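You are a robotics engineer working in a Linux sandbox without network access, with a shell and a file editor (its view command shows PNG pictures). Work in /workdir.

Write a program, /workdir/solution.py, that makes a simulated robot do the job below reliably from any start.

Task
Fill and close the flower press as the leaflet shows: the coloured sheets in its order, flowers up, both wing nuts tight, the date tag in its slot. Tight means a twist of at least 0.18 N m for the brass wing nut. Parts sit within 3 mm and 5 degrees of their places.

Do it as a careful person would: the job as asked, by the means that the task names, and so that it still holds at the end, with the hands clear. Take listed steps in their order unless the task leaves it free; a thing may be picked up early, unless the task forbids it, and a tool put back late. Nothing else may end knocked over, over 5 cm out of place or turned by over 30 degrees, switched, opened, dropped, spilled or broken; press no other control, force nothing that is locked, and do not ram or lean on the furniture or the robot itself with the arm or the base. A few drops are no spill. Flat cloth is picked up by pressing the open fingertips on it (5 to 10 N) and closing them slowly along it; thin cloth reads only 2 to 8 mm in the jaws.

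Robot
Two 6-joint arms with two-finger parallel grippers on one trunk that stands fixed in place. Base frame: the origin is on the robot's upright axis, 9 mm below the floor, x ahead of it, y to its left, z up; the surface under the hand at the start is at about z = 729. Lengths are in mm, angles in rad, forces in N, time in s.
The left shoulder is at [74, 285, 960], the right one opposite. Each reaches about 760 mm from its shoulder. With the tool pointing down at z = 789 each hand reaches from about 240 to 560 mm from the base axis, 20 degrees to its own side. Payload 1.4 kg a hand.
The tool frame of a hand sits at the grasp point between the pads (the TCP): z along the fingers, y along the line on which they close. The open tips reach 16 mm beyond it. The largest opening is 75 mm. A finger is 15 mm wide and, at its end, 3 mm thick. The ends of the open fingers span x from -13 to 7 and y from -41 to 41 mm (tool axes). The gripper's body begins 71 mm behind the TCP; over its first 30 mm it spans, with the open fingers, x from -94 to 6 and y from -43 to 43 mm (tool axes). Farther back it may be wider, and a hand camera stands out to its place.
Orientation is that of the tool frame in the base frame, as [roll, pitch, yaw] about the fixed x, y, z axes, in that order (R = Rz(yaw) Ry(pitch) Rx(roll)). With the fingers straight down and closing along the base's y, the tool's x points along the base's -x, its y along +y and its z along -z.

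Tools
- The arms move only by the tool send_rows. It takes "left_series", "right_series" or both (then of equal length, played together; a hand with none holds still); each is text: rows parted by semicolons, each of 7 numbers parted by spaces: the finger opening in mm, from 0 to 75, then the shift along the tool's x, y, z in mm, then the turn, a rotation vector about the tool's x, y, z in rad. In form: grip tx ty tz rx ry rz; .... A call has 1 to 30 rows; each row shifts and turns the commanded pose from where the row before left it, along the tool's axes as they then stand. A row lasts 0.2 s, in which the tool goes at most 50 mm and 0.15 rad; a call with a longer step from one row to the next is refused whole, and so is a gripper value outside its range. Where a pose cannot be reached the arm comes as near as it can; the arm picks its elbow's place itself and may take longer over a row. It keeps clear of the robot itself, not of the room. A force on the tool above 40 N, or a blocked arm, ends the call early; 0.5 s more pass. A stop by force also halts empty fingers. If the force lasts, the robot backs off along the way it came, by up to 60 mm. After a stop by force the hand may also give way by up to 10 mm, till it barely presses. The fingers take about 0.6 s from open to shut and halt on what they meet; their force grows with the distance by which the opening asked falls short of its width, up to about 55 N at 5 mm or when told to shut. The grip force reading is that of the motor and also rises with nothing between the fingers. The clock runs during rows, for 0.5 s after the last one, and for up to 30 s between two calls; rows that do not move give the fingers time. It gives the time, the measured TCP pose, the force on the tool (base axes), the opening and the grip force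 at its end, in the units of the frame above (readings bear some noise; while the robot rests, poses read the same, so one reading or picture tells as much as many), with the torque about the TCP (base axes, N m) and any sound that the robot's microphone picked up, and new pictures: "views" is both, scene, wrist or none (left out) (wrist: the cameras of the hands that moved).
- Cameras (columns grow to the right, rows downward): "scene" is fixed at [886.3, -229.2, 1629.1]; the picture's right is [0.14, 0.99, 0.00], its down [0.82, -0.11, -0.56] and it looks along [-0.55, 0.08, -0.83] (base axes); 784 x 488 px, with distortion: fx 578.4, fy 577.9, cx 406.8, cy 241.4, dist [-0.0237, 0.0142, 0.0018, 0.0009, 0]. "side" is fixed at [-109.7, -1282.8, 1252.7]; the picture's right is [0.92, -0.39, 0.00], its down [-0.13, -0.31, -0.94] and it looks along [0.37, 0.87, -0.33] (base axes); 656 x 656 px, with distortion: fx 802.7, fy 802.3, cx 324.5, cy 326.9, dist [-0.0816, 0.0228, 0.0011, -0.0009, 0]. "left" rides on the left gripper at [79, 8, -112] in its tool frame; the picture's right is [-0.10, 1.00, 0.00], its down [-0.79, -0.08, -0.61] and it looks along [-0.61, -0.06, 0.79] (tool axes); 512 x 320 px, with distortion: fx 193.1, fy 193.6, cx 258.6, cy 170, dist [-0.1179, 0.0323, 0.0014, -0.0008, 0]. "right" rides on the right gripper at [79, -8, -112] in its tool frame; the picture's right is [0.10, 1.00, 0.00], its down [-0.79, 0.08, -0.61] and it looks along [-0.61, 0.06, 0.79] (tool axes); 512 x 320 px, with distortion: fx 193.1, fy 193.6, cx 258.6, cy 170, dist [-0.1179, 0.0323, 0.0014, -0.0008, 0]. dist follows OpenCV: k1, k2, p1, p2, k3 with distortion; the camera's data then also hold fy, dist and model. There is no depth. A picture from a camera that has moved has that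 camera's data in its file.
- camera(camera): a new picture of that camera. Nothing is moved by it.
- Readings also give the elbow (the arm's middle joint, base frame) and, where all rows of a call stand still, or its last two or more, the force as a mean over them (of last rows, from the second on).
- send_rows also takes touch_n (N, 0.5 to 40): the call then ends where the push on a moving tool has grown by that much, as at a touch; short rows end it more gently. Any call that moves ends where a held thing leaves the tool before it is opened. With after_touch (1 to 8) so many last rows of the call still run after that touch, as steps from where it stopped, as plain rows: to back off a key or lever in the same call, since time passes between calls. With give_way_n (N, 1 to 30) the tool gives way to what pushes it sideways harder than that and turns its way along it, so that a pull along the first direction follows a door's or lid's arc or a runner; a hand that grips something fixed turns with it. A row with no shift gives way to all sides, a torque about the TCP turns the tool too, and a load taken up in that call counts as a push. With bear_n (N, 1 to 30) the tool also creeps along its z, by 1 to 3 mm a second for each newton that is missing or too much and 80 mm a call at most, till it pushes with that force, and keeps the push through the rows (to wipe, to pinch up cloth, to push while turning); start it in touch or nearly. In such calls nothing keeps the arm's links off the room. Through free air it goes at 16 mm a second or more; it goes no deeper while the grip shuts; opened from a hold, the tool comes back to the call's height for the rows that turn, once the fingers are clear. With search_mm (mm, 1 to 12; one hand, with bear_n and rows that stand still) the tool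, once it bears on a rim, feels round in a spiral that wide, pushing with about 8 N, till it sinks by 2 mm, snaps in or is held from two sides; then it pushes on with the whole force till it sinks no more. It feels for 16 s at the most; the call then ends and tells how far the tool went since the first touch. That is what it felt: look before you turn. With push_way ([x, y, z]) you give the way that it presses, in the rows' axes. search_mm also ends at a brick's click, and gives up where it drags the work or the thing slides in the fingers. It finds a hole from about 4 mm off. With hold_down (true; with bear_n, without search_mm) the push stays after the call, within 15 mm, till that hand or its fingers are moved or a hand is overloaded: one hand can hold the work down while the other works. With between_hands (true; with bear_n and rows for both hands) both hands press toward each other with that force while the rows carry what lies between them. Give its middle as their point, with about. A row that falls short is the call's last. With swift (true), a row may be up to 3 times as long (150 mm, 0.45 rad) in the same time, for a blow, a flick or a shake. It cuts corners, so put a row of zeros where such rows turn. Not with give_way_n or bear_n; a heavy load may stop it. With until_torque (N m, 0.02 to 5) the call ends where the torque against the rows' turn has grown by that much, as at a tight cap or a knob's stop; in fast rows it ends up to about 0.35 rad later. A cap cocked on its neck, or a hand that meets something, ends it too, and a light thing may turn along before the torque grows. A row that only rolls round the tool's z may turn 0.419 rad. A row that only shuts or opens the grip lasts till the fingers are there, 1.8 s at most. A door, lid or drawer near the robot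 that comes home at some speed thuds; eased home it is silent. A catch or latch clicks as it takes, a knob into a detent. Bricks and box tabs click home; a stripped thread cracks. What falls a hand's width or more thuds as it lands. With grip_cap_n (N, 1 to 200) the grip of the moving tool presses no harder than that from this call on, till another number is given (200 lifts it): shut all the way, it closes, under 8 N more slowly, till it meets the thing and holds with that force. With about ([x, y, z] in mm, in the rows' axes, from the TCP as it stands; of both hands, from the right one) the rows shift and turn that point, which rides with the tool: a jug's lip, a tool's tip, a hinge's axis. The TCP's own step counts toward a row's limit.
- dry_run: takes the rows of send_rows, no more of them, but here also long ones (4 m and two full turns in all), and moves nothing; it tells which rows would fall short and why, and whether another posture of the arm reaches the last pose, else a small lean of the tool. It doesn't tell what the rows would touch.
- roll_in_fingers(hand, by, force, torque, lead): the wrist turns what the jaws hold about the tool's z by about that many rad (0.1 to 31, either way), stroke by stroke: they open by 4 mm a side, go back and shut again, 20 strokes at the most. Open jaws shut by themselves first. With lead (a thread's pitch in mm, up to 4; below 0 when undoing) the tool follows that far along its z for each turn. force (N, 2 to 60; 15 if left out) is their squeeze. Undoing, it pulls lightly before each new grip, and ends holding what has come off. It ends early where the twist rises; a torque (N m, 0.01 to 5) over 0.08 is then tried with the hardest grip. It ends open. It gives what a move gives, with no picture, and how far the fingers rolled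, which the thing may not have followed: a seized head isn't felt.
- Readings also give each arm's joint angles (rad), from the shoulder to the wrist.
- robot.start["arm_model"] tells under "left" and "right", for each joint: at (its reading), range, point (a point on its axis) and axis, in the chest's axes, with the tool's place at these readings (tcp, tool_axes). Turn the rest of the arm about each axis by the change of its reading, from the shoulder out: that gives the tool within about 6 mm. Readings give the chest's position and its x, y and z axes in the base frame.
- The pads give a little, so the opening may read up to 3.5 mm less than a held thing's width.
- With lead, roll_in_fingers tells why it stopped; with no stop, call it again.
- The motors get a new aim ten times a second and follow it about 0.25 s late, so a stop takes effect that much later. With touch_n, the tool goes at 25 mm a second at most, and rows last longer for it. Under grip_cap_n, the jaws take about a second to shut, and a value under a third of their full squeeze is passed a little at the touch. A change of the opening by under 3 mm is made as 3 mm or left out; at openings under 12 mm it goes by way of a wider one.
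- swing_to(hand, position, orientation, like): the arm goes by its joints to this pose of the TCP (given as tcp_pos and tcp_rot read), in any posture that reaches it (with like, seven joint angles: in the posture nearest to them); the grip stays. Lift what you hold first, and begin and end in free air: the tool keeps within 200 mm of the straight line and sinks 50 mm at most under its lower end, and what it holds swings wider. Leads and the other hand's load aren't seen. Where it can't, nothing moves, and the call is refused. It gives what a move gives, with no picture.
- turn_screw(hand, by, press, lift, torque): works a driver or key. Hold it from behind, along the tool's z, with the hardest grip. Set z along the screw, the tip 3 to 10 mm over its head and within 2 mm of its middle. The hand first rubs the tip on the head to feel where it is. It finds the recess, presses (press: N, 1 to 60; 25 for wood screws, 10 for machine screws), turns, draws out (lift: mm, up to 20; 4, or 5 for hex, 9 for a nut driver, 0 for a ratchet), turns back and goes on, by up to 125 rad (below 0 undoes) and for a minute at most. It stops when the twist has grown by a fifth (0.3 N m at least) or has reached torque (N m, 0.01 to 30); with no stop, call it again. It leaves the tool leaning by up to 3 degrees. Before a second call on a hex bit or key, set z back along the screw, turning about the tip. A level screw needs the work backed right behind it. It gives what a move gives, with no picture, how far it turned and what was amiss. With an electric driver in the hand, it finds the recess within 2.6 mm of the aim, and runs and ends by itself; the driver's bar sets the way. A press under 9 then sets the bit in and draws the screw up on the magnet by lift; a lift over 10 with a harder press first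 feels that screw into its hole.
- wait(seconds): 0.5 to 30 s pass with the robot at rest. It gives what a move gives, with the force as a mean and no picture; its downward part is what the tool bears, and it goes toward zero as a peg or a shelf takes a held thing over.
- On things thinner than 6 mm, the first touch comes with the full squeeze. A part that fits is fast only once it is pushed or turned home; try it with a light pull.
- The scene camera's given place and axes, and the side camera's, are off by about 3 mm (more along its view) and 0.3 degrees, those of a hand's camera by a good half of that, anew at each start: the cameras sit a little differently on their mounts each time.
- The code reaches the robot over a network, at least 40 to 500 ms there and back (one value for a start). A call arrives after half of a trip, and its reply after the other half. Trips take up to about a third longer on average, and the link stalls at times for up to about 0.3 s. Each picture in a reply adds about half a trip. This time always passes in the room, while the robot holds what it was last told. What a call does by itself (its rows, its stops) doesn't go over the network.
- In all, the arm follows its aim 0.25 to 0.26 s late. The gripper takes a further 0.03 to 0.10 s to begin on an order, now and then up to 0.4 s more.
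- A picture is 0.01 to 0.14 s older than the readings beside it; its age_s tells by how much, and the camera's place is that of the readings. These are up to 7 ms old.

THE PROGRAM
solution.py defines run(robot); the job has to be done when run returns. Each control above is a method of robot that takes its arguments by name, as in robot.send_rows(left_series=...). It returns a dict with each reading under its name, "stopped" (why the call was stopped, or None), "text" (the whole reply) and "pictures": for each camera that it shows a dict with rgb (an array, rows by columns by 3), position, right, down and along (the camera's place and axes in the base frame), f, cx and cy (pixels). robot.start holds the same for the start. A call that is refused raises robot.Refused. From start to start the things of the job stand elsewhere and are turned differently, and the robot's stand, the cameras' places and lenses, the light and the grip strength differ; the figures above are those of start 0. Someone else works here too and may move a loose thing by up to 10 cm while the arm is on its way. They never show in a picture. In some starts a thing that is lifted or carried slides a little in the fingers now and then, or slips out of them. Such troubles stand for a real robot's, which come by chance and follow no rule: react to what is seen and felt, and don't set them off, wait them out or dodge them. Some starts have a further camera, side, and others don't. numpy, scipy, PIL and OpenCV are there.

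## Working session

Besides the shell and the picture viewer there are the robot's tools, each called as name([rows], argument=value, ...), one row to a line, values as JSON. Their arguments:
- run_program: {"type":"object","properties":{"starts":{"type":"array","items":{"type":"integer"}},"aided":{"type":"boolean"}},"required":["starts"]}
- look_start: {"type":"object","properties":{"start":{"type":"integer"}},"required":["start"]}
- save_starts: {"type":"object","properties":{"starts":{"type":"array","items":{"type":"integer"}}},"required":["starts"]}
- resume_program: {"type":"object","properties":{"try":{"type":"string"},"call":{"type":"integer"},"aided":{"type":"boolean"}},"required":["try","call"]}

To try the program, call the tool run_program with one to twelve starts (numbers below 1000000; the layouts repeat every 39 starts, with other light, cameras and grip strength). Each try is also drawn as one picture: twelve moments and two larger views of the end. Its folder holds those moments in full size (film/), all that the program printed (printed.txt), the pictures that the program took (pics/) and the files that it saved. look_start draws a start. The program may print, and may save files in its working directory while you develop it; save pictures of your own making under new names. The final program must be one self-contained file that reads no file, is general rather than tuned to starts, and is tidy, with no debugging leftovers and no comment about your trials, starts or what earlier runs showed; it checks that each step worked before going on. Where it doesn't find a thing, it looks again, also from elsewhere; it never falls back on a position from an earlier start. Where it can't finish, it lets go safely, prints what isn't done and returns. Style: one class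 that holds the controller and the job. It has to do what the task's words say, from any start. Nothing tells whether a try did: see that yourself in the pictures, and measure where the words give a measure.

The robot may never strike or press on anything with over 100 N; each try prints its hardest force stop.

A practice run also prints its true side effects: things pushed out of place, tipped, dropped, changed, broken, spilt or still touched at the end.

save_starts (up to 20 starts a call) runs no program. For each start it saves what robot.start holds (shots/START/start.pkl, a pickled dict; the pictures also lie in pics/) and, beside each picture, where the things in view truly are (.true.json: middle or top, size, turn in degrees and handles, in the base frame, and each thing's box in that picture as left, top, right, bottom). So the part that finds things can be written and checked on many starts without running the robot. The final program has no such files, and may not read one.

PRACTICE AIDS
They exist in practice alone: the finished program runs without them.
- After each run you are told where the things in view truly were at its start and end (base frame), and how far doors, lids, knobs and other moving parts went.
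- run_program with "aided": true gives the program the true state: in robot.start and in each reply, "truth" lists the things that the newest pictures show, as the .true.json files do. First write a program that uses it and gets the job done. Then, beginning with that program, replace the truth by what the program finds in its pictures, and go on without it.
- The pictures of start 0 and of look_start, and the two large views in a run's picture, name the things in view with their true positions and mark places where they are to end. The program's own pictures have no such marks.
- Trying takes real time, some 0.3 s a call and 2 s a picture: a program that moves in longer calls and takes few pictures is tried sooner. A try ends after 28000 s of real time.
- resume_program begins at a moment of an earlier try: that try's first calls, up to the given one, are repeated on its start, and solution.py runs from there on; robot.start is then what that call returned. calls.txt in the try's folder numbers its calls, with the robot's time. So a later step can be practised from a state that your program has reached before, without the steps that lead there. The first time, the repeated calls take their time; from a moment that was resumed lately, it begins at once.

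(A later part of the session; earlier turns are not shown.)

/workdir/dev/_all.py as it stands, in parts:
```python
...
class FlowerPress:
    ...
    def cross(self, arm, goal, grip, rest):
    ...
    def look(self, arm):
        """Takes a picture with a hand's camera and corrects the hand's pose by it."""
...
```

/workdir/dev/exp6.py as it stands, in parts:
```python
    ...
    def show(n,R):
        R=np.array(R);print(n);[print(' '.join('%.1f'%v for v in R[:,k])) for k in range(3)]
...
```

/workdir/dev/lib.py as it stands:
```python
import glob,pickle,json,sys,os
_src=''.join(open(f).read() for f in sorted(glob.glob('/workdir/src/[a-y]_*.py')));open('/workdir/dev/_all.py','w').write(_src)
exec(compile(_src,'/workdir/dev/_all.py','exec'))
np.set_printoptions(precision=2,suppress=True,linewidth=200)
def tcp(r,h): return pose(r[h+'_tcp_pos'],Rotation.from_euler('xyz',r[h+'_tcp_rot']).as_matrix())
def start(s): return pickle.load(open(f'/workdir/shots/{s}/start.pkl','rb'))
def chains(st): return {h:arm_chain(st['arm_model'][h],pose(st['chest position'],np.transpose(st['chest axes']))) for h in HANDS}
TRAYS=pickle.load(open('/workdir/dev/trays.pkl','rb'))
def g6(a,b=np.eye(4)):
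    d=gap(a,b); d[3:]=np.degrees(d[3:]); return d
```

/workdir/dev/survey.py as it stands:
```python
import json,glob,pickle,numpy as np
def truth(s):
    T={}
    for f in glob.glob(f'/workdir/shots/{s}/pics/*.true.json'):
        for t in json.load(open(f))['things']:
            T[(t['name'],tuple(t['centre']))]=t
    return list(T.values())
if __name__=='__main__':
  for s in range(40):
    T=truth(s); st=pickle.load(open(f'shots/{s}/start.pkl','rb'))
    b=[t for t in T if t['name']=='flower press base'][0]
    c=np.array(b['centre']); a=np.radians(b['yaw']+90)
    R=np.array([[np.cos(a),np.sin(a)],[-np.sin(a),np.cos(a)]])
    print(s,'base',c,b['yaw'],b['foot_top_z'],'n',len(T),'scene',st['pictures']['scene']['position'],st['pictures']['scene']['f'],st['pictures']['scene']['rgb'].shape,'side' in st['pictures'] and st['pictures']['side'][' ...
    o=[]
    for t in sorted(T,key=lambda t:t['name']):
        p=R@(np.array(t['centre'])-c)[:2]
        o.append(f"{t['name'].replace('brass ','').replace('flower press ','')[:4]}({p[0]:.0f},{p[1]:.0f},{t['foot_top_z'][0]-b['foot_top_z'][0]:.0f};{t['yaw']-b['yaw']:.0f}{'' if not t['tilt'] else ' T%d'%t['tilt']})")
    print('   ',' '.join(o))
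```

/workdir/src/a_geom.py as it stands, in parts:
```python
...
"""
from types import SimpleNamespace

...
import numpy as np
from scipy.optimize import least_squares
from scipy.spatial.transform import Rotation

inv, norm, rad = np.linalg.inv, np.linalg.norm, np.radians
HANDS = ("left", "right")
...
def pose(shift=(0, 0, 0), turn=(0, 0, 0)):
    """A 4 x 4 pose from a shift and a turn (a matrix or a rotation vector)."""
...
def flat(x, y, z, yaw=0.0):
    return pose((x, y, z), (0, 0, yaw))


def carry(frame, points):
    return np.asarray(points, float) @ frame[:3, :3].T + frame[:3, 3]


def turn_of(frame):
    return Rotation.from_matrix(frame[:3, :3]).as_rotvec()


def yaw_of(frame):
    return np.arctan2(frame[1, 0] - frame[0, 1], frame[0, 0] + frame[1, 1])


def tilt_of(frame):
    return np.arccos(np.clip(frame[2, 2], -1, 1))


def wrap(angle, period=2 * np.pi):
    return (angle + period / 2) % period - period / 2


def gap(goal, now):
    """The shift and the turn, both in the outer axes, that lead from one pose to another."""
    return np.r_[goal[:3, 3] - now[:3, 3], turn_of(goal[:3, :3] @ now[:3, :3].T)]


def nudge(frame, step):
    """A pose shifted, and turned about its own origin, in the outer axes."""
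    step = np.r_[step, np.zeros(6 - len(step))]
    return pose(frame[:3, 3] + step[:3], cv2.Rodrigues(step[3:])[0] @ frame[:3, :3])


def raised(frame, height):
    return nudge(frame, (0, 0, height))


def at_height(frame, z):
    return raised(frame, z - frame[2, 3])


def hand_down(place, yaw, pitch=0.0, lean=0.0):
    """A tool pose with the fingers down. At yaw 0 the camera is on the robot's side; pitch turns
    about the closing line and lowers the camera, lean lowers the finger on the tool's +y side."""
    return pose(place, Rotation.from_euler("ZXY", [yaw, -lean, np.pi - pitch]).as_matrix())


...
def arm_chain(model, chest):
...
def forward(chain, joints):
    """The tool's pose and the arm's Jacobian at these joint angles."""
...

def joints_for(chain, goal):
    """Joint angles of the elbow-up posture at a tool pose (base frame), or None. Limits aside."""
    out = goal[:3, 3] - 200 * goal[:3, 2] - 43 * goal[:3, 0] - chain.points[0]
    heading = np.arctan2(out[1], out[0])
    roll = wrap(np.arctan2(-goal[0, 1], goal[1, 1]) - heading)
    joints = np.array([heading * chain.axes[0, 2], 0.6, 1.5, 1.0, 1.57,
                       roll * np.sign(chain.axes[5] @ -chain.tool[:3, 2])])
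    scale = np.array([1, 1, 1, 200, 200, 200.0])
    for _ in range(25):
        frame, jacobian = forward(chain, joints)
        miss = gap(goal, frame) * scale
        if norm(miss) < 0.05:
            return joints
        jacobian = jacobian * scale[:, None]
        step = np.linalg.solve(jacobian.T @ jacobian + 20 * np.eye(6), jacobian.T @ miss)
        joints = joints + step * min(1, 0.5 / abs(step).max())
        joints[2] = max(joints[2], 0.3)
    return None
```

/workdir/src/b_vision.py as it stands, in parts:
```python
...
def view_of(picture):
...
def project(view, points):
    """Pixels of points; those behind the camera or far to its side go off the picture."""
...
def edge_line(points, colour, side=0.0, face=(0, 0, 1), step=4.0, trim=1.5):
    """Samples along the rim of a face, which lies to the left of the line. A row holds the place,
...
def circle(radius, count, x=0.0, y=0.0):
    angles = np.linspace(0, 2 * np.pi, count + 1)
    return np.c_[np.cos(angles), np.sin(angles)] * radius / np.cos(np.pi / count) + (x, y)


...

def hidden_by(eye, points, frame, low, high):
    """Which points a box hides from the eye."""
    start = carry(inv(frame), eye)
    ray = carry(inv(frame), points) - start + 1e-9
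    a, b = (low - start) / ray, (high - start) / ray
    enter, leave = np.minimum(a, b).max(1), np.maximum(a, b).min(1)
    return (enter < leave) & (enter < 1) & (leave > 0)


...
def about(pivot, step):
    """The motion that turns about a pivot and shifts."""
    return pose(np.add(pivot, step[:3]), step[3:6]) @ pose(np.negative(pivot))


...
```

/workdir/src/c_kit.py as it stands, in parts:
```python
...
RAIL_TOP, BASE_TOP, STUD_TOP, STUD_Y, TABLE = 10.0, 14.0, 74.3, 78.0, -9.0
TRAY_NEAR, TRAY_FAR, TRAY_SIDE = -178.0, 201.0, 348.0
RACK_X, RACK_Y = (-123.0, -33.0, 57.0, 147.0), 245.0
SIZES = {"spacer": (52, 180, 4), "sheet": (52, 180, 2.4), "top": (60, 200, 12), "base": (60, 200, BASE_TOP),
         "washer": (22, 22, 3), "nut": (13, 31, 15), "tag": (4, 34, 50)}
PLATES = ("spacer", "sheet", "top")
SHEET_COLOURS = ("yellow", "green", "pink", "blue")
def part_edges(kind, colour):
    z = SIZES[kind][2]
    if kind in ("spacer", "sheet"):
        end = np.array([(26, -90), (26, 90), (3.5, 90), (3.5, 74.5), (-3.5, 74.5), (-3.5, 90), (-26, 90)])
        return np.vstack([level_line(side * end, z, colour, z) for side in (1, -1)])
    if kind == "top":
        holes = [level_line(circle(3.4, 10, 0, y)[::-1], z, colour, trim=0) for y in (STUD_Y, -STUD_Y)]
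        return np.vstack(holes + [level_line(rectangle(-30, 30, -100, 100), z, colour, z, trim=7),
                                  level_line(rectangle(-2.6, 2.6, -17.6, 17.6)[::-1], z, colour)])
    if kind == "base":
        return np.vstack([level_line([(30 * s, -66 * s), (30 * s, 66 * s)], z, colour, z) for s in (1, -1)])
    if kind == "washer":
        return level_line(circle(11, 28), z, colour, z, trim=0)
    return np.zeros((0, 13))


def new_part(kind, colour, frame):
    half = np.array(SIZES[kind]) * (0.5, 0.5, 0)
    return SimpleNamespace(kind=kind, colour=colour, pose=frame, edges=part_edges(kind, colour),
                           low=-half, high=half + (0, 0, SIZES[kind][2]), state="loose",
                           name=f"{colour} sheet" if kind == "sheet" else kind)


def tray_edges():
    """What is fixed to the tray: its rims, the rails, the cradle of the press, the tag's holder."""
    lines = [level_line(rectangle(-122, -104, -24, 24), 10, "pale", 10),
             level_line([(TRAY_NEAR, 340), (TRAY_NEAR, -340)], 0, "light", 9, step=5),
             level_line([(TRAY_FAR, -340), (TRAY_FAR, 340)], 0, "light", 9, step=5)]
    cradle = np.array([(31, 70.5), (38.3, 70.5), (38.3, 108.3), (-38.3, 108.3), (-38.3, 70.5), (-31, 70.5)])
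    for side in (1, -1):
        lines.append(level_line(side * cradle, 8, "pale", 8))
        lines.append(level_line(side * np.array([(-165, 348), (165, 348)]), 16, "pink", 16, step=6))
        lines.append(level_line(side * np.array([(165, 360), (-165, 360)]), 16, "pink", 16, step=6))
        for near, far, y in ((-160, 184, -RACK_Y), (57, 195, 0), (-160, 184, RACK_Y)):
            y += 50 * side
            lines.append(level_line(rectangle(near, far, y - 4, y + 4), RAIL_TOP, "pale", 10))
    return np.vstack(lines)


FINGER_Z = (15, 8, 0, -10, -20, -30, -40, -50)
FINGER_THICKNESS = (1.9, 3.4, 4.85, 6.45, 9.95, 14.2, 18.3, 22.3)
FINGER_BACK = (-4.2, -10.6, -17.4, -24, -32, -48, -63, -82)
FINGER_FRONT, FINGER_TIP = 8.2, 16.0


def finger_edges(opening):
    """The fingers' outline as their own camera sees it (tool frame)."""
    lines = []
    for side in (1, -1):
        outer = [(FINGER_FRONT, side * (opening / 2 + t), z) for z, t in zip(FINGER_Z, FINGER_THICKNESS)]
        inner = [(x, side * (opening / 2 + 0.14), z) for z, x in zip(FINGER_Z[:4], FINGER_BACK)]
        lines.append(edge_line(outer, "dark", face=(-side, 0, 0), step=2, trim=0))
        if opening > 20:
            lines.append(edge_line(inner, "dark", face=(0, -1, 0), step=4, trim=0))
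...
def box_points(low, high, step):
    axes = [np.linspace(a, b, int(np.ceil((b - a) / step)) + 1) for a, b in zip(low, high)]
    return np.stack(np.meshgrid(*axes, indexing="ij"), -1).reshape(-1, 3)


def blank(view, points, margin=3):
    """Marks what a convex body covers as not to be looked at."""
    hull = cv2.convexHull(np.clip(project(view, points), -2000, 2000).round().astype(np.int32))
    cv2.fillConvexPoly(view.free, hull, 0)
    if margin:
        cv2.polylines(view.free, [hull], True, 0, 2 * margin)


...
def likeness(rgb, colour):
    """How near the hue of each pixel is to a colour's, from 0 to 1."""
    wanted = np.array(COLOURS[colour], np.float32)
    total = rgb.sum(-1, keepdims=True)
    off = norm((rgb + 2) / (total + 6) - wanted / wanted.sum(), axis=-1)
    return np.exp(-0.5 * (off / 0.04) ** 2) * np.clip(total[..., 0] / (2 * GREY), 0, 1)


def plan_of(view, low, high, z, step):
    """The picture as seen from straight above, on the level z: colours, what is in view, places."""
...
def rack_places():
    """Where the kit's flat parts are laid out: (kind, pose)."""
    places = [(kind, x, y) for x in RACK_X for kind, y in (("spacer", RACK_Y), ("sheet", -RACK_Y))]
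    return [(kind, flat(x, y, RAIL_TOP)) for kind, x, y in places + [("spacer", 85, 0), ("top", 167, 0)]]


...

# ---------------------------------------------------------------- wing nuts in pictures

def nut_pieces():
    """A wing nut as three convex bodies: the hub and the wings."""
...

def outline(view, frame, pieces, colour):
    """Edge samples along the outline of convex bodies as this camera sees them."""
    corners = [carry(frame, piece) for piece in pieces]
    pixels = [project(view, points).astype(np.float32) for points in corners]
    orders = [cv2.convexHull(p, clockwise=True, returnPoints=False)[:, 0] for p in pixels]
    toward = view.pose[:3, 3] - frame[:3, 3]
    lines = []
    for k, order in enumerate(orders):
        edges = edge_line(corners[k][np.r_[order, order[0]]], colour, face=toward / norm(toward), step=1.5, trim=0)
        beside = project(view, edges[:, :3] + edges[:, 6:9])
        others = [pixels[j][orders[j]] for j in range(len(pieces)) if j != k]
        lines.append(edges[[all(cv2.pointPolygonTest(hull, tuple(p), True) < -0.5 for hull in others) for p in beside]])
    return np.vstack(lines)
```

View /workdir/v/m.png

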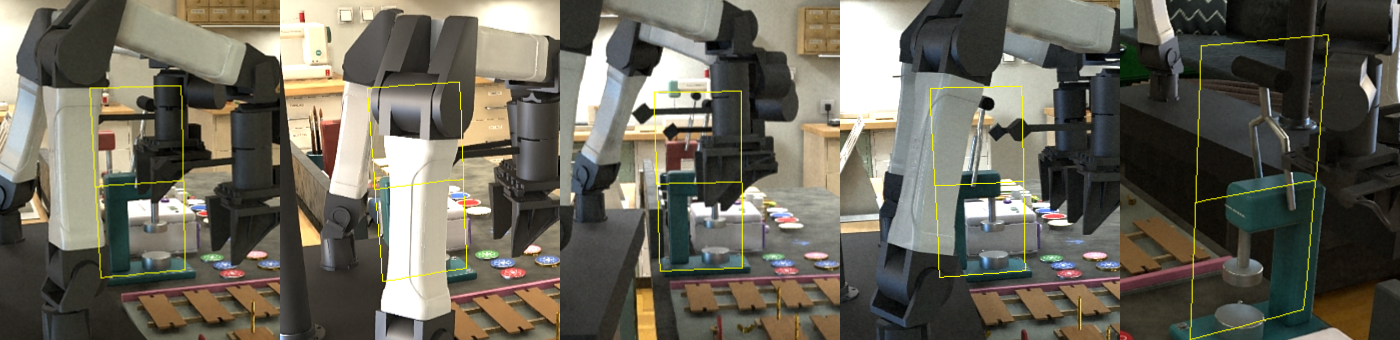

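```bash
cd /workdir
python3 - <<'E'
p='/workdir/src/c_kit.py';t=open(p).read()
# shapes of small parts
a=t.index('\n\n# ---------------------------------------------------------------- wing nuts in pictures')
t=t[:a]
a=t.index('    if kind == "washer":\n        return level_line');b=t.index('def tray_edges')
t=t[:a]+'''    return np.zeros((0, 13))


def part_pieces(kind):
    """A part as the corners of convex bodies."""
    turned = lambda *rings: np.array([(x, y, z) for radius, z in rings for x, y in circle(radius, 24)[1:]])
    upright = lambda shape, half: np.array([(x, y, z) for y, z in shape for x in (-half, half)])
    if kind == "nut":
        wing = np.array([(6, 0.3), (12, 4.4), (15.2, 8.7), (15.1, 12.8), (13.4, 15), (10, 15), (6.9, 11.4), (4.8, 7.2)])
        return [turned((6.05, 0), (5.35, 7.9)), upright(wing, 1), upright(wing * (-1, 1), 1)]
    if kind == "washer":
        return [turned((10.9, 0), (10.9, 3))]
    if kind == "tag":
        return [upright([(side * y, z) for y, z in ((17, 0), (17, 42), (9, 50)) for side in (1, -1)], 2)]
    x, y, z = SIZES[kind]
    return [box_points((-x / 2, -y / 2, 0), (x / 2, y / 2, z), 500)]


def new_part(kind, colour, frame, state="loose"):
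    """A part's origin is the middle of its underside. It is loose, held, placed or lost."""
    half = np.array(SIZES[kind]) * (0.5, 0.5, 0)
    return SimpleNamespace(
        kind=kind, colour=colour, name=f"{colour} sheet" if kind == "sheet" else kind, pose=frame, state=state,
        edges=part_edges(kind, colour), pieces=part_pieces(kind), low=-half, high=half + (0, 0, SIZES[kind][2]))


def middle_of(part):
    return carry(part.pose, (part.low + part.high) / 2)


def corners_of(part, frame=None):
    return carry(part.pose if frame is None else frame, np.vstack(part.pieces))


def tray_boxes():
    """The table, the tray and what is fixed to it, as the low and high corners of boxes."""
    boxes = [((-210, -900, -60), (900, 900, TABLE)), ((TRAY_NEAR, -360, -20), (TRAY_FAR, 360, 0)),
             ((-122, -24, 0), (-104, 24, 10))]
    halves = [((TRAY_NEAR, 348, 0), (TRAY_FAR, 360, 16)), ((-38.3, 70.5, 0), (38.3, 108.3, 8)),
              ((-118, 50, 0), (-108, 60, 9)), ((-3, STUD_Y - 3, 0), (3, STUD_Y + 3, STUD_TOP))]
    halves += [((near, y - 4, 0), (far, y + 4, RAIL_TOP))
               for near, far, y in ((57, 198, 50), (-160, 184, RACK_Y - 50), (-160, 184, RACK_Y + 50))]
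    return np.sort(np.vstack([boxes, halves, np.multiply(halves, (1, -1, 1))]), axis=1)


def box_distance(points, low, high):
    """The distance of points from a box, below zero inside it."""
    beyond = np.maximum(low - points, points - high)
    return norm(np.maximum(beyond, 0), axis=-1) + np.minimum(beyond.max(-1), 0)


'''+t[b:]
t=t.replace('''def blank(view, points''','''@lru_cache
def hand_points(opening):
    """Points all over a hand (tool frame), and the room that each of them should have."""
    points = [box_points((-94, -46, -101), (8, 46, -71), 6), box_points((-80, -38, -240), (-5, 38, -101), 20),
              box_points((0, -12, -132), (74, 12, -112), 8), box_points((70, -22, -138), (102, 22, -104), 6)]
    for z in np.r_[FINGER_TIP:0:-2, 0:-66:-5]:
        thickness, back = (np.interp(-z, np.negative(FINGER_Z + (-56,)), sizes)
                           for sizes in (FINGER_THICKNESS + (23,), FINGER_BACK + (-94,)))
        finger = box_points((back, opening / 2, z), (7, opening / 2 + thickness, z), 2.5 if z > 0 else 5)
        points += [finger, finger * (1, -1, 1)]
    points = np.vstack(points)
    return points, 0.3 + 0.05 * (FINGER_TIP - points[:, 2]).clip(0, 130)


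def grip_pose(point, yaw, pitch, lean, under):
    """The tool pose whose pads are centred on a point, with their lowest corner so far under it."""
    pad = np.array([(7, -14), (7, FINGER_TIP), (-3.5, FINGER_TIP), (-17.4, 0)])
    heights = -pad @ (np.sin(pitch), np.cos(pitch))
    first = heights.argmin()
    ends = [[np.interp(heights[first] + under, heights[first::way] + 1e-6 * np.arange(len(pad[first::way])), c)
             for c in pad[first::way].T] for way in (1, -1)]
    x, z = np.mean(ends, 0)
    return hand_down(point, yaw, pitch, lean) @ pose((-x, 0, -z))


def blank(view, points''')
t=t.replace('''    """How near the hue of each pixel is to a colour's, from 0 to 1."""
''','''    """How near the hue of each pixel is to a colour's, from 0 to 1."""
    red, green, blue = np.moveaxis(rgb, -1, 0)
    ramp = lambda value, low, high: np.clip((value - low) / (high - low), 0, 1)
    if colour == "brass":
        return ramp((green - blue) / (green + 4), 0.3, 0.55) * ramp(green / (red + 1), 0.45, 0.55)
    if colour == "red":
        return ramp((red - green) / (red + 6), 0.42, 0.58)
''')
open(p,'w').write(t)
p='/workdir/src/b_vision.py';t=open(p).read()
t=t.replace('''def hidden_by(''','''def outline(view, frame, pieces, colour):
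    """Edge samples along the outline of convex bodies as this camera sees them."""
    corners = [carry(frame, piece) for piece in pieces]
    pixels = [project(view, points).astype(np.float32) for points in corners]
    orders = [cv2.convexHull(p, clockwise=True, returnPoints=False)[:, 0] for p in pixels]
    toward = view.pose[:3, 3] - frame[:3, 3]
    lines = []
    for k, order in enumerate(orders):
        edges = edge_line(corners[k][np.r_[order, order[0]]], colour, face=toward / norm(toward), step=1.5, trim=0)
        others = [pixels[j][orders[j]] for j in range(len(pieces)) if j != k]
        lines.append(edges[[all(cv2.pointPolygonTest(hull, tuple(beside), True) < -0.5 for hull in others)
                            for beside in project(view, edges[:, :3] + edges[:, 6:9])]])
    return np.vstack(lines)


def hidden_by(''')
open(p,'w').write(t)
p='/workdir/src/a_geom.py';t=open(p).read()
t=t.replace('from types import','from functools import lru_cache\nfrom itertools import product\nfrom types import').replace('from scipy.optimize import least_squares\n','')
open(p,'w').write(t)
E
cat > src/d_ctrl.py <<'E'


# ---------------------------------------------------------------- the controller and the job

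SAFE_Z = 118.0
TUCKED = (-0.35, 1.85, 1.48, 1.57, 0.0)
# The beam that carries the arms, from the chest, and the leaflet's leaning board behind the tray.
BEAM = np.array([(-300, -600, -176), (172, 600, -88)])
LEAFLET = pose((228, 0, TABLE), (0, 0.45, 0))
# Standard deviations of what a hand's true pose has beyond its reading: the joints' zeros, an offset
# of the tool, an offset of the whole arm, sag with reach, and a rest that changes as the arm moves.
ERROR_SPREAD = np.r_[0.02, 0.02, 0.03, 0.05, 0.05, 0.05, [2] * 3, [0.02] * 3, [6] * 3, [0.01] * 3,
                     [0.01] * 3, [0.9] * 3, [0.006] * 3]
GRIP_FORCE = {"sheet": 5, "spacer": 7, "top": 30, "washer": 20, "nut": 20, "tag": 15}
LEAFLET_ORDER = ("spacer", "pink sheet", "spacer", "yellow sheet", "spacer", "blue sheet", "spacer",
                 "green sheet", "spacer", "top")


class FlowerPress:
    """A step that fails raises RuntimeError; it is then planned anew from what the cameras show."""

    def __init__(self, robot):
        self.robot, self.reply = robot, robot.start
        self.random = np.random.default_rng(1)
        self.chest = pose(robot.start["chest position"], np.transpose(robot.start["chest axes"]))
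        self.tray = np.eye(4)
        self.fixed, self.boxes = tray_edges(), tray_boxes()
        self.parts = []
        self.arms = [self.new_arm(name) for name in HANDS]

    def new_arm(self, name):
        start = self.robot.start
        arm = SimpleNamespace(
            name=name, side=1 if name == "left" else -1, chain=arm_chain(start["arm_model"][name], self.chest),
            error=np.zeros(len(ERROR_SPREAD)), doubt=np.diag(ERROR_SPREAD ** 2), joints=None,
            lead=np.zeros(6), held=None, hold=None, parked=False)
        self.take_readings(arm)
        arm.aim, arm.grip = arm.read, min(arm.opening, 75.0)
        arm.told_mount = arm.mount = inv(arm.read) @ view_of(start["pictures"][name]).pose
        return arm

    # ------------------------------------------------------------ where a hand truly is

    def take_readings(self, arm):
        reading = lambda key: np.array(self.reply[f"{arm.name}_{key}"], float)
        arm.read = pose(reading("tcp_pos"), Rotation.from_euler("xyz", reading("tcp_rot")).as_matrix())
        arm.opening, arm.force, arm.torque = float(reading("opening")), reading("contact_force"), reading("torque")
        joints = reading("joint angles")[arm.chain.keep]
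        if arm.joints is not None:
            keep = np.ones(len(arm.error))
            keep[-6:] = np.exp(-np.sqrt(norm(joints - arm.joints) / 0.4))
            arm.error = arm.error * keep
            arm.doubt = arm.doubt * np.outer(keep, keep) + np.diag((1 - keep ** 2) * ERROR_SPREAD ** 2)
        arm.joints = joints

    def error_map(self, arm, joints):
        """How each of the arm's error terms shifts and turns the tool (tray axes)."""
        tool, jacobian = forward(arm.chain, joints)
        whole = np.eye(6)
        whole[:3, 3:] = np.cross(np.eye(3), tool[:3, 3] - self.tray[:3, 3]).T
        reach = norm((tool[:3, 3] - arm.chain.points[0])[:2]) / 200 - 2
        terms = np.c_[jacobian, np.kron(np.eye(2), tool[:3, :3]), whole, jacobian[:, 1:4] * reach]
        return np.c_[np.kron(np.eye(2), self.tray[:3, :3].T) @ terms, np.eye(6)]

    def where(self, arm):
        return nudge(inv(self.tray) @ arm.read, self.error_map(arm, arm.joints) @ arm.error)

    def reading_for(self, arm, goal):
        """The reading (base frame) at which the tool truly is at the goal."""
        return self.tray @ nudge(goal, -self.error_map(arm, joints_for(arm.chain, self.tray @ goal)) @ arm.error)

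    def shoulder(self, arm):
        return carry(inv(self.tray), arm.chain.points[0])

    # ------------------------------------------------------------ where a hand can go

    def margin(self, arm, tool):
        """How far (rad) the arm is from its limits at this pose; below zero if it can't get there."""
        reading = self.reading_for(arm, tool)
        if box_distance(carry(inv(self.chest) @ reading, hand_points(60)[0][::3]), *BEAM).min() < 5:
            return -1.0
        joints = joints_for(arm.chain, reading)
        if norm(gap(reading, forward(arm.chain, joints)[0])) > 0.2:
            return -1.0
        low, high = arm.chain.limits.T
        return min((joints - low).min(), (high - joints).min(), (joints[2] - 0.45) / 3)

    def room(self, points, but=None):
        """The distance from each point to the nearest thing."""
        bodies = [(np.eye(4), low, high) for low, high in self.boxes] + [
            (part.pose, part.low, part.high) for part in self.parts
            if part is not but and part.state in ("loose", "placed")]
        room = np.minimum(-carry(inv(LEAFLET), points)[:, 0], 440 - points[:, 1])
        near = points[:, 2] < STUD_TOP + 15
        for frame, low, high in bodies:
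            room[near] = np.minimum(room[near], box_distance(carry(inv(frame), points[near]), low, high))
        return room

    def clear(self, tool, opening, but=None):
        points, wanted = hand_points(round(opening))
        points = carry(tool, points)
        tips = points[wanted < 1]
        beside = np.vstack([tips + (x, y, 0) for x, y in product((-1.2, 1.2), repeat=2)])
        return self.room(beside, but).min() > 0.2 and (self.room(points, but) > wanted).all()

    def way_out(self, arm, tool):
        """Stations from this pose up to where the hand is over everything, or None. The way bends
        toward the shoulder where reach is short, and away from it under the robot's beam."""
        level = SAFE_Z + (30 if arm.held and arm.held.kind == "tag" else 0)
        inward = self.shoulder(arm)[:2] - tool[:2, 3]
        if carry(self.tray, tool[:3, 3])[0] < BEAM[1, 0] + 190:
            bends = [(x, 0) for x in (0, 20, 40, 60, 90, 120)]
        else:
            bends = [d * inward / norm(inward) for d in (0, 15, 30, 50)]
        lifted = at_height(tool, max(tool[2, 3], min(tool[2, 3] + 25, 65)))
        for bend in bends:
            top = at_height(nudge(tool, bend), max(level, tool[2, 3]))
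            stations = [lifted, at_height(top, (lifted[2, 3] + top[2, 3]) / 2), top]
            if all(self.margin(arm, station) > 0.01 for station in stations[::-1]):
                return stations
        return None

    # ------------------------------------------------------------ motion

    def send(self, arm, aims, grip=None, **options):
        """Plays a row for each aim (base frame). Returns why it stopped or fell short, or None."""
        grips = np.broadcast_to(np.clip(arm.grip if grip is None else grip, 0, 75), len(aims))
        steps = [(aim, opening) for start, end, opening in zip([arm.aim] + aims, aims, grips)
                 for aim in self.line(start, end, 245, 0.74)]
        for first in range(0, len(steps), 30):
            rows, aim = [], arm.aim
            for goal, opening in steps[first:first + 30]:
                step, aim = inv(aim) @ goal, goal
                rows.append(" ".join(f"{v:.5f}" for v in (opening, *step[:3, 3], *turn_of(step))))
            self.reply = self.robot.send_rows(**{f"{arm.name}_series": "; ".join(rows)}, **options)
            self.take_readings(arm)
            arm.aim, arm.grip = aim, float(opening)
            stopped = self.reply["stopped"] or ("out of reach" in self.reply["text"] and "out of reach")
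            if stopped:
                arm.aim, arm.lead = arm.read, np.zeros(6)
                return stopped
        return None

    def go(self, arm, aims, grip=None, **options):
        stopped = self.send(arm, aims, grip, **options)
        if stopped:
            raise RuntimeError(f"the {arm.name} arm didn't finish a move ({stopped})")

    @staticmethod
    def line(start, end, speed, turn_speed=0.6):
        step = gap(end, start)
        count = int(max(norm(step[:3]) / speed, norm(step[3:]) / turn_speed) / 0.2) + 1
        return [nudge(start, step * (k + 1) / count) for k in range(count)]

    @staticmethod
    def sweep(arm, start, end, speed):
        """Aims between two readings, along which the joints turn evenly and the tool doesn't dip."""
        ends = [joints_for(arm.chain, reading) for reading in (start, end)]
        way = [forward(arm.chain, joints)[0] for joints in np.linspace(*ends, 9)]
        longest = max(max(norm(s[:3]) / speed, norm(s[3:]) / 0.7) for s in map(gap, way[1:], way))
        way = [forward(arm.chain, joints)[0] for joints in np.linspace(*ends, int(40 * longest) + 2)[1:-1]]
        return [at_height(aim, max(aim[2, 3], min(start[2, 3], end[2, 3]))) for aim in way] + [end]

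    def rising(self, arm):
        now, aims = self.where(arm), [arm.aim]
        stations = self.way_out(arm, now) or [at_height(now, max(now[2, 3], SAFE_Z))]
        for station, speed in zip(stations, (70, 150, 150)):
            if norm(gap(station, now)) > 3:
                aims += self.line(aims[-1], nudge(self.reading_for(arm, station), arm.lead), speed)
        return aims[1:] or aims

    def landing(self, arm, goal):
        """Aims that come down on the goal with every joint turning the same way each time, so that
        friction and play leave the hand behind its aim by nearly the same amount: its lead."""
        aim = nudge(self.reading_for(arm, goal), arm.lead)
        aside = nudge(raised(aim, 10), forward(arm.chain, joints_for(arm.chain, aim))[1] @ (0.01, 0, 0, 0, 0, 0.025))
        return [aside, aside] + [raised(aim, z) for z in (9, 6, 3, 0, 0, 0)]

    def arrive(self, arm, aims, grip, gain):
        self.go(arm, aims, grip)
        view = self.look(arm)
        arm.lead += gain * (gap(arm.aim, arm.read) - arm.lead)
        return view

    def land(self, arm, goal, gain=0.5):
        """Comes down on a goal nearby and looks."""
        aims = self.landing(arm, goal)
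        return self.arrive(arm, self.line(arm.aim, aims[0], 80)[:-1] + aims, None, gain)

    def travel(self, arm, goal, grip=None):
        """Goes up, over everything on the tray and down to the goal, and looks."""
        for other in self.arms:
            if other is not arm:
                self.park(other)
        aims, speed = self.rising(arm), 150 if arm.held else 220
        grips = [arm.grip] * len(aims)
        stations = self.way_out(arm, goal) or [at_height(goal, max(goal[2, 3], SAFE_Z))] * 3
        middle, top = (nudge(self.reading_for(arm, raised(s, 10)), arm.lead) for s in stations[1:])
        level = arm.held and arm.held.kind in PLATES and norm(gap(top, aims[-1])[3:]) < 1
        aims += self.line(aims[-1], top, speed) if level else self.sweep(arm, aims[-1], top, speed)
        down = self.landing(arm, goal)
        aims += self.line(top, middle, 130) + self.line(middle, down[0], 130) + down[1:]
        grips += [arm.grip if grip is None else grip] * (len(aims) - len(grips))
        arm.parked = False
        return self.arrive(arm, aims, grips, 1.0)

    def shift(self, arm, step, speed=25, rest=1, **options):
        """Moves the aim by a step in the tray's axes."""
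        end = nudge(arm.aim, np.kron(np.eye(2), self.tray[:3, :3]) @ np.r_[step, np.zeros(6 - len(step))])
        self.go(arm, self.line(arm.aim, end, speed) + [end] * rest, **options)

    def set_grip(self, arm, opening, force=200):
        """Opens or shuts the fingers and waits till they rest."""
        self.go(arm, [arm.aim] * (1 if opening else 3), opening, grip_cap_n=force)
        for _ in range(6):
            before = arm.opening
            if abs(before - opening) < 2 or (not opening and self.reply[f"{arm.name}_grasp_force"] > min(0.8 * force, 30)):
                break
            self.go(arm, [arm.aim] * 2)
            if abs(arm.opening - before) < 0.4:
                break

    def park(self, arm):
        """Folds the arm at its shoulder, where it is clear of the table and of the other arm."""
        if not arm.parked:
            aims = self.rising(arm)
            tucked = lambda heading: forward(arm.chain, np.r_[heading, TUCKED])[0]
            aims += self.sweep(arm, aims[-1], tucked(joints_for(arm.chain, aims[-1])[0]), 235)
            x, y, _ = carry(self.tray, (TRAY_NEAR, 330 * arm.side, 0)) - arm.chain.points[0]
            self.go(arm, aims + self.sweep(arm, aims[-1], tucked(np.arctan2(y, x) * arm.chain.axes[0, 2]), 235))
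            arm.parked = True
E
python3 - <<'E'
p='/workdir/src/a_geom.py';t=open(p).read()
t=t.replace('''at a tool pose (base frame), or None. Limits aside."""''','''at a tool pose (base frame), or as near as it gets."""''')
t=t.replace('''    for _ in range(25):
        frame, jacobian = forward(chain, joints)
        miss = gap(goal, frame) * scale
        if norm(miss) < 0.05:
            return joints
''','''    for _ in range(14):
        frame, jacobian = forward(chain, joints)
        miss = gap(goal, frame) * scale
        if norm(miss) < 0.05:
            break
''').replace('''        joints[2] = max(joints[2], 0.3)
    return None''','''        joints[2] = max(joints[2], 0.4)
    return joints''')
open(p,'w').write(t)
E
cat > src/f_plan.py <<'E'

    # ------------------------------------------------------------ planning

    @staticmethod
    def grasps(part):
        """Ways to take a part, the handiest first: (cost, tool pose, width, opening)."""
        x_axis, y_axis = part.pose[:3, :2].T
        thickness = part.high[2]
        if part.kind in PLATES:
            unders = (thickness / 2 + 5, thickness / 2 + 3, thickness / 2 - 0.5)
            holds = [(abs(y) / 30, (0, y, thickness / 2), x_axis, 2 * part.high[0], unders)
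                     for y in (0, 30, -30, 69, -69)]
        elif part.kind == "washer":
            holds = [(0, (0, 0, 1.5), x_axis * np.cos(a) + y_axis * np.sin(a), 22, (4.5, 1.1))
                     for a in rad(np.arange(0, 180, 30))]
        elif part.kind == "nut":
            holds = [(0, (0, 0, 10.7), y_axis, 30.3, (7.5, 5, 3.5, 2.2)), (4, (0, 0, 4.5), x_axis, 11.5, (3, 1.5))]
            if abs(x_axis[2]) > 0.6:
                holds[1] = (6, (0, 0, 4), part.pose[:3, 2], 9, (4, 2))
        else:
            holds = [(0, (0, 0, 40), x_axis, 4, (10,)), (3, (0, 0, 32), y_axis, 34, (8, 1.5))]
        found = []
        for (cost, point, axis, width, unders), side in product(holds, (1, -1)):
            yaw, slope = np.arctan2(-side * axis[0], side * axis[1]), -side * np.arcsin(axis[2])
            leans = [(0.6 * abs(lean), slope + rad(lean)) for lean in (0, 5, -5, 9, -9)] * int(abs(slope) < 0.6)
            leans += [(0.5, 0.0)] * int(0.1 < abs(slope) < 0.6)
            for pitch, (extra, lean), k in product((0, 12, -12, 24, -24, 34, -34, 44), leans, range(len(unders))):
                tool = grip_pose(carry(part.pose, point), yaw, rad(pitch), lean, unders[k])
                found.append((cost + extra + 1.5 * k + (pitch / 20) ** 2, tool, width, min(width + 14, 75)))
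        return sorted(found, key=lambda grasp: grasp[0])

    def can_work(self, arm, tool, rise=35):
        return (self.margin(arm, tool) > 0.06 and self.margin(arm, raised(tool, rise)) > 0.04
                and self.way_out(arm, tool) is not None)

    def picks(self, part, most=np.inf):
        """The grasps that a hand has room and reach for, as the part lies."""
        arms = sorted(self.arms, key=lambda arm: norm(self.shoulder(arm) - part.pose[:3, 3]))
        for cost, tool, width, opening in self.grasps(part):
            able = (arm for arm in arms if cost < most and self.can_work(arm, tool))
            for arm in able:
                if not all(self.clear(tool, gape, part) for gape in (opening, width)):
                    break
                yield SimpleNamespace(arm=arm, part=part, grasp=inv(part.pose) @ tool, width=width, opening=opening)

    def plan_fitting(self, part, seat, mouth, most=np.inf):
        """A pick with which the same hand can bring the part down over its seat from the height
        of the mouth, or None."""
        if part.kind == "nut" and tilt_of(part.pose) > 0.1:
            return None
        if part.kind in ("washer", "nut"):
            turns = [flat(0, 0, 0, yaw) for yaw in rad(np.arange(0, 360, 30))]
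        else:
            turns = [flat(0, 0, 0, yaw) for yaw in ((0, np.pi) if part.kind == "spacer" else (0,))]
        if part.kind in ("sheet", "spacer") and most == np.inf:
            turns += [pose(turn=(0, lean, 0)) for lean in (-0.08, 0.08)]
        for plan in self.picks(part, most):
            tools = [at_height(seat, mouth) @ turn @ plan.grasp for turn in turns]
            ease = lambda tool: (min(self.margin(plan.arm, tool), 0.3) - 5 * tilt_of(tool @ inv(plan.grasp))
                                 - 0.05 * norm(gap(tool, part.pose @ plan.grasp)[3:]))
            for tool in sorted(tools, key=ease, reverse=True):
                if self.can_work(plan.arm, tool, 20) and self.clear(raised(tool, -11), plan.opening, part):
                    plan.over = tool @ inv(plan.grasp)
                    return plan
        return None

    @contextmanager
    def supposing(self, part, frame):
        before, part.pose = part.pose, frame
        try:
            yield
        finally:
            part.pose = before

    def free_spots(self, arm, part):
        """Bare places on the tray, those in easy reach first."""
        spots = np.array([(x, y, 0.0) for x in range(-130, 131, 50) for y in (-RACK_Y, -150, 150, RACK_Y)])
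        around = box_points((-28, -28, 7), (28, 28, 12), 4)
        spots = [spot for spot in spots if self.room(spot + around, part).min() > 2]
        return sorted(spots, key=lambda spot: abs(norm((spot - self.shoulder(arm))[:2]) - 340) - 0.2 * arm.side * spot[1])[:3]

    def set_downs(self, plan, pitch):
        """Poses just over the tray to which the hand, so pitched, can bring the part that it holds."""
        for spot, yaw in product(self.free_spots(plan.arm, plan.part), (0, 30, -30, 60, -60, 90, -90)):
            frame = hand_down((0, 0, 0), rad(yaw), pitch) @ inv(plan.grasp)
            frame[:3, 3] = spot
            frame = raised(frame, 1 - corners_of(plan.part, frame)[:, 2].min())
            if self.can_work(plan.arm, frame @ plan.grasp) and self.clear(frame @ plan.grasp, plan.opening, plan.part):
                yield frame

    def plan_righting(self, part):
        """A pick with which a small part can be stood on the tray nearly upright, or None."""
        best = None
        for plan in islice(self.picks(part), 40):
            tilt = lambda pitch: tilt_of(hand_down((0, 0, 0), 0, pitch) @ inv(plan.grasp))
            pitch = min(rad(np.arange(-36, 47, 2)), key=tilt)
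            plan.tilt = tilt(pitch)
            if plan.tilt < (best.tilt - 0.1 if best else 0.72):
                plan.over = next(self.set_downs(plan, pitch), None)
                best = best if plan.over is None else plan
            if best and best.tilt < 0.3:
                break
        return best

    def plan_relay(self, part):
        """Stands a small part upright in easy reach, or else lays it where that can be done next."""
        plan = self.plan_righting(part)
        if plan:
            return plan
        for plan in islice(self.picks(part), 10):
            pitch = -np.arcsin((part.pose @ plan.grasp)[2, 0])
            for plan.over in self.set_downs(plan, pitch):
                with self.supposing(part, raised(plan.over, -1)):
                    if self.plan_righting(part):
                        return plan
        return None

    def plan_drag(self, part, seat, mouth):
        """Draws a plate along its rails toward the robot, with the shut fingers resting on it."""
        rim = box_points(part.low - (14, 0, -1), (part.low[0], part.high[1], 1), 4)
        feet = np.array([(-9, y, 0) for y in (-50, 50)])
        distance = 0
        while distance < 200:
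            frame = nudge(part.pose, (-distance - 4, 0, 0))
            if self.room(carry(frame, rim), part).min() < 0.5 or self.room(carry(frame, feet), part).max() > 6:
                break
            distance += 4
            with self.supposing(part, nudge(frame, (12, 0, 0))):
                if distance % 20 == 0 and self.plan_fitting(part, seat, mouth, 2):
                    break
        if distance < 8:
            return None
        ways = product(((30, 0), (40, 0), (35, 90), (35, -90), (45, 90), (45, -90), (52, 90), (52, -90)), (0, 30), self.arms)
        for (tilt, roll), aside, arm in ways:
            for x in (-15, -8, 0):
                point = carry(part.pose, (0, 0, part.high[2])) + (x, aside * arm.side, 0)
                if self.room(carry(nudge(part.pose, (x + 3 - distance, 0, 0)), feet), part).max() < 6:
                    break
            out = point - self.shoulder(arm)
            tool = hand_down(point, np.arctan2(out[1], out[0]), rad(tilt)) @ pose(turn=(0, 0, rad(roll)))
            points = carry(tool, hand_points(0)[0])
            tool = nudge(tool, point - points[points[:, 2] < points[:, 2].min() + 0.1].mean(0))
            if all(self.can_work(arm, t, 25) and self.clear(raised(t, 1), 0) for t in (tool, nudge(tool, (-distance, 0)))):
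                return SimpleNamespace(arm=arm, part=part, grasp=inv(part.pose) @ tool, distance=distance)
        return None
E
sed -i 's/^from functools import lru_cache/from contextlib import contextmanager\nfrom functools import lru_cache/; s/^from itertools import product/from itertools import islice, product/' src/a_geom.py
cat > dev/t_plan.py <<'E'
from lib import *
from survey import truth
import time
def world(n):
    s=FlowerPress(SimpleNamespace(start=start(n)));s.tray=TRAYS[n]
    for k,f in rack_places(): s.parts.append(new_part(k,'wood' if k!='sheet' else SHEET_COLOURS[RACK_X.index(f[0,3])],f))
    s.parts+=[new_part('base','wood',flat(0,0,0),'placed'),new_part('tag','red',flat(-113,0,0))]+[new_part('washer','brass',flat(-113,y,9)) for y in(55,-55)]
    for t in truth(n):
        if 'nut' in t['name']:
            tl=t['tilt'];R=Rotation.from_euler('ZXY',[t['yaw']+90,13 if tl==96 else tl if tl<60 else 0,tl if tl>60 else 0],degrees=True).as_matrix()
            p=new_part('nut','brass',inv(s.tray)@pose(t['centre'],R)@pose((0,0,-7.5)))
            if 0<tl<60 and p.pose[0,2]>0: p.pose=about(middle_of(p),np.r_[0,0,0,0,0,np.pi])@p.pose
            z=corners_of(p)[:,2].min();p.pose=raised(p.pose,(0 if z>-4 else -9)-z);s.parts.append(p)
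    return s
def desc(p):
    T=p.part.pose@p.grasp;y,l,pi=Rotation.from_matrix(T[:3,:3]).as_euler('ZXY',degrees=True)
    return '%s%.0f/%.0f/%.0f'%(p.arm.name[0],y,wrap(180-pi,360),l)+('/o%.0f'%carry(p.grasp,(0,0,10))[1] if p.part.kind in PLATES else '')
if __name__=='__main__':
  for n in map(int,sys.argv[1:]):
    s=world(n);z=BASE_TOP;o=[];t0=time.time()
    def do(part,seat,mouth):
        for k in range(4):
            p=s.plan_fitting(part,seat,mouth,4 if part.kind in PLATES else np.inf)
            if not p and part.kind in PLATES:
                d=s.plan_drag(part,seat,mouth)
                if d: o.append('D%d:%s'%(d.distance,desc(d)));part.pose=nudge(part.pose,(-d.distance,0,0));continue
                p=s.plan_fitting(part,seat,mouth)
            if p:
                d=desc(p)
                if not d[1:].replace('-','').startswith(('90/0/0/o0','90/0/0/o1','90/0/0/o2')) : o.append(part.name[:3]+':'+d)
                break
            if part.kind in PLATES: o.append('**FAIL '+part.name);break
            p=s.plan_relay(part)
            if not p: o.append('**FAIL '+part.name);break
            o.append('R%.0f:%s'%(np.degrees(tilt_of(p.over)),desc(p)));part.pose=flat(*p.over[:2,3],0,yaw_of(p.over)) if tilt_of(p.over)<.8 else raised(p.over,-1)
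        part.pose,part.state=seat,'placed'
    for name in LEAFLET_ORDER:
        part=min((p for p in s.parts if p.name==name and p.state=='loose'),key=lambda p:p.pose[0,3]);do(part,flat(0,0,z),STUD_TOP);z+=part.high[2]
    for kind,dz in(('washer',0),('nut',7)):
        for y in(78,-78): do(max((p for p in s.parts if p.name==kind and p.state=='loose'),key=lambda p:p.pose[1,3]),flat(0,y,z+dz),STUD_TOP)
    do(s.parts[11],flat(0,0,z-10),z)
    print(n,'%.0fs'%(time.time()-t0),' '.join(o),flush=True)
E
cd dev; (python3 t_plan.py 4 25 30 33 > /tmp/a.txt 2>&1 &  python3 t_plan.py 26 12 8 36 1; wait; cat /tmp/a.txt)
```

```text
26 43s spa:l-90/24/0/o-0 D20:r4/30/0/o0 pin:r-90/-12/5/o2 spa:l-90/24/0/o-0 yel:r-90/-12/0/o-28 spa:l-90/24/0/o-0 D112:r3/40/0/o0 blu:r-90/-12/5/o2 D12:l-32/30/0/o-2 spa:l90/-24/0/o68 gre:r-90/-12/0/o-28 D80:l-7/30/0/o-0 spa:l-90/24/0/o-0 **FAIL top was:l-90/0/0 was:r90/0/0 nut:l-32/34/0 nut:r-65/0/0 tag:l-90/24/0
12 7s spa:l-90/0/-5/o-29 top:l-90/24/0/o-1 was:l-90/0/0 was:l-90/0/0 **FAIL nut nut:r5/-24/0 tag:l-90/0/0
8 8s spa:l-90/12/0/o0 spa:l-90/12/0/o0 spa:l-90/12/0/o0 spa:l-90/12/0/o0 D40:r23/30/0/o1 top:r-90/-12/0/o5 was:l-90/0/0 was:r90/0/0 nut:l88/-12/0 **FAIL nut tag:r90/0/0
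36 29s spa:r90/12/0/o-0 spa:r90/24/0/o0 D120:l-17/30/0/o-1 spa:r90/12/0/o-30 D40:r-6/30/0/o-0 D200:l-15/40/0/o-0 spa:r90/24/0/o0 D60:r19/30/0/o1 top:r-90/-12/0/o5 was:r90/0/0 was:r-90/0/0 nut:l-25/44/-0 nut:r18/12/0 tag:r90/0/0
1 39s spa:l-90/12/0/o30 pin:r-90/-12/0/o-28 spa:l-90/12/0/o30 yel:r-90/-12/0/o-28 spa:l-90/12/0/o30 D80:r5/30/0/o0 blu:r-90/-12/0/o-28 D12:l-31/30/0/o-2 spa:l-90/44/0/o-1 gre:r-90/-12/0/o-28 D80:l-6/30/0/o-0 spa:l-90/12/0/o30 **FAIL top was:l-90/0/0 was:r90/0/0 R2:l2/12/0 nut:l-0/0/0 nut:r-34/0/0 tag:l-90/24/0
4 51s spa:l-90/-12/0/o2 D20:r8/30/0/o0 pin:r-90/-12/0/o-28 spa:l-90/-12/0/o2 yel:r-90/-12/0/o-28 spa:l-90/34/0/o-30 D112:r7/30/0/o0 blu:r-90/-12/0/o-28 D12:l-28/30/0/o-1 spa:l-90/44/5/o68 gre:r-90/-12/0/o-28 D120:l-4/30/0/o-0 spa:l-90/-12/0/o2 **FAIL top was:l-90/0/0 was:r90/0/0 nut:l-125/12/5 R0:l-90/0/21 nut:l-0/34/0 tag:l-90/34/0
25 80s spa:r90/12/0/o-0 spa:r90/24/0/o-30 D120:l-20/30/0/o-1 spa:r90/12/0/o-30 D80:r-8/30/0/o-0 spa:r-90/-12/0/o2 D200:l-17/40/0/o-0 spa:r90/24/0/o0 D92:r16/30/0/o1 was:r90/0/0 was:r-90/0/0 R119:r164/0/0 R39:r-90/44/-0 nut:r-120/0/0 nut:r42/12/0 tag:r-90/0/0
30 17s spa:l-90/12/0/o0 spa:l-90/12/0/o0 **FAIL yellow sheet spa:l-90/12/0/o0 spa:l-90/12/0/o0 top:r90/0/0/o-3 was:l-90/0/0 was:r90/0/0 nut:l-95/12/-9 **FAIL nut tag:r90/0/0
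33 18s spa:l-90/12/0/o0 spa:l-90/12/0/o0 spa:l-90/12/0/o0 blu:r90/12/0/o0 spa:r-90/-12/0/o2 spa:l-90/12/0/o0 D60:r26/30/0/o1 top:r-90/-12/0/o-25 was:l-90/0/0 was:r90/0/0 **FAIL nut nut:r-5/-24/0 tag:r90/0/0
```

```bash
cd /workdir && python3 - <<'E'
p='/workdir/src/a_geom.py';t=open(p).read()
a=t.index('def joints_for')
t=t[:a]+'''def joints_for(chain, goal):
    """Joint angles of the elbow-up posture at a tool pose (base frame); out of reach, the arm is
    straight. The three middle axes are parallel and the last two meet in the wrist."""
    axes, points = chain.axes, chain.points
    spin = lambda k, angle: cv2.Rodrigues(axes[k] * angle)[0]
    angle = lambda k, a, b: np.arctan2(np.linalg.det([axes[k], a, b]), a @ b - (a @ axes[k]) * (b @ axes[k]))
    whole = goal @ inv(chain.tool)
    wrist = points[5] + axes[5] * ((points[4] - points[5]) @ axes[5])
    out = carry(whole, wrist) - points[0]
    heading = angle(0, wrist - points[0], out)
    out, turn = spin(0, -heading) @ out + points[0], spin(0, -heading) @ whole[:3, :3]
    aside = np.arcsin(np.clip(axes[1] @ turn @ axes[5], -1, 1)) - np.arcsin(axes[1] @ axes[5])
    aside *= np.sign(np.linalg.det([axes[4], axes[5], axes[1]]))
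    pitch = angle(1, spin(4, aside) @ axes[5], turn @ axes[5])
    roll = angle(5, axes[4], spin(4, -aside) @ spin(1, -pitch) @ turn @ axes[4])
    links = np.array([points[2] - points[1], points[3] - points[2],
                      out - spin(1, pitch) @ (wrist - points[3]) - points[1]])
    upper, fore, span = links - np.outer(links @ axes[1], axes[1])
    bent = angle(1, upper, fore)
    cosine = (span @ span - upper @ upper - fore @ fore) / (2 * norm(upper) * norm(fore))
    elbow = np.sign(bent) * np.arccos(np.clip(cosine, -1, 1)) - bent
    shoulder = angle(1, upper + spin(1, elbow) @ fore, span)
    middle = np.array([shoulder, elbow, pitch - shoulder - elbow]) * np.sign(axes[1:4] @ axes[1])
    return wrap(chain.at + np.r_[heading, middle, aside, roll])
'''
open(p,'w').write(t)
p='/workdir/src/d_ctrl.py';t=open(p).read()
a=t.index('        reading = self.reading_for(arm, tool)\n        if box');b=t.index('    def room')
t=t[:a]+'''        def joint_margin(reading):
            joints, (low, high) = joints_for(arm.chain, reading), arm.chain.limits.T
            return min((joints - low).min(), (high - joints).min(), (joints[2] - 0.45) / 3)

        if joint_margin(self.tray @ tool) < -0.2:
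            return -1.0
        reading = self.reading_for(arm, tool)
        if box_distance(carry(inv(self.chest) @ reading, hand_points(60)[0][::7]), *BEAM).min() < 3:
            return -1.0
        return joint_margin(reading)

'''+t[b:]
open(p,'w').write(t)
E
cd dev; cat > t1.py <<'E'
from t_plan import *
rng=np.random.default_rng(0);w=0
for n in range(0,40,3):
  for h,c in chains(start(n)).items():
    for k in range(30):
        q=np.array([0,.7,1.4,.6,1.57,0])+rng.uniform(-1,1,6)*(1.2,.9,.9,.9,.9,2)
        if carry(forward(c,q)[0],(-43,0,-150))[0]<120: continue
        w=max(w,abs(joints_for(c,forward(c,q)[0])-q).max())
print(w,c.points,c.axes)
s=world(4);a=s.arms[0];T=hand_down((0,200,20),1)
for f in(lambda:joints_for(a.chain,T),lambda:forward(a.chain,q),lambda:s.margin(a,T),lambda:s.clear(T,60),lambda:s.grasps(s.parts[0])):
    t=time.time();[f() for _ in range(20)];print((time.time()-t)*50,'ms')
print(len(hand_points(60)[0]))
E
python3 t1.py
```

```text
0.0010041499897786021 [[  60.04 -300.01  919.2 ]
 [  79.64 -296.12  960.1 ]
 [ 111.54 -289.82 1222.1 ]
 [ 356.25 -241.37 1185.  ]
 [ 395.35 -233.68 1111.3 ]
 [ 356.85 -241.57 1075.7 ]] [[ 0.    0.    1.  ]
 [-0.19  0.98  0.  ]
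 [-0.19  0.98  0.  ]
 [-0.19  0.98  0.  ]
 [-0.98 -0.19 -0.01]
 [ 0.01 -0.01 -1.  ]]
0.1226663589477539 ms
0.09870529174804688 ms
0.7411003112792969 ms
3.4554481506347656 ms
49.96870756149292 ms
4927
```

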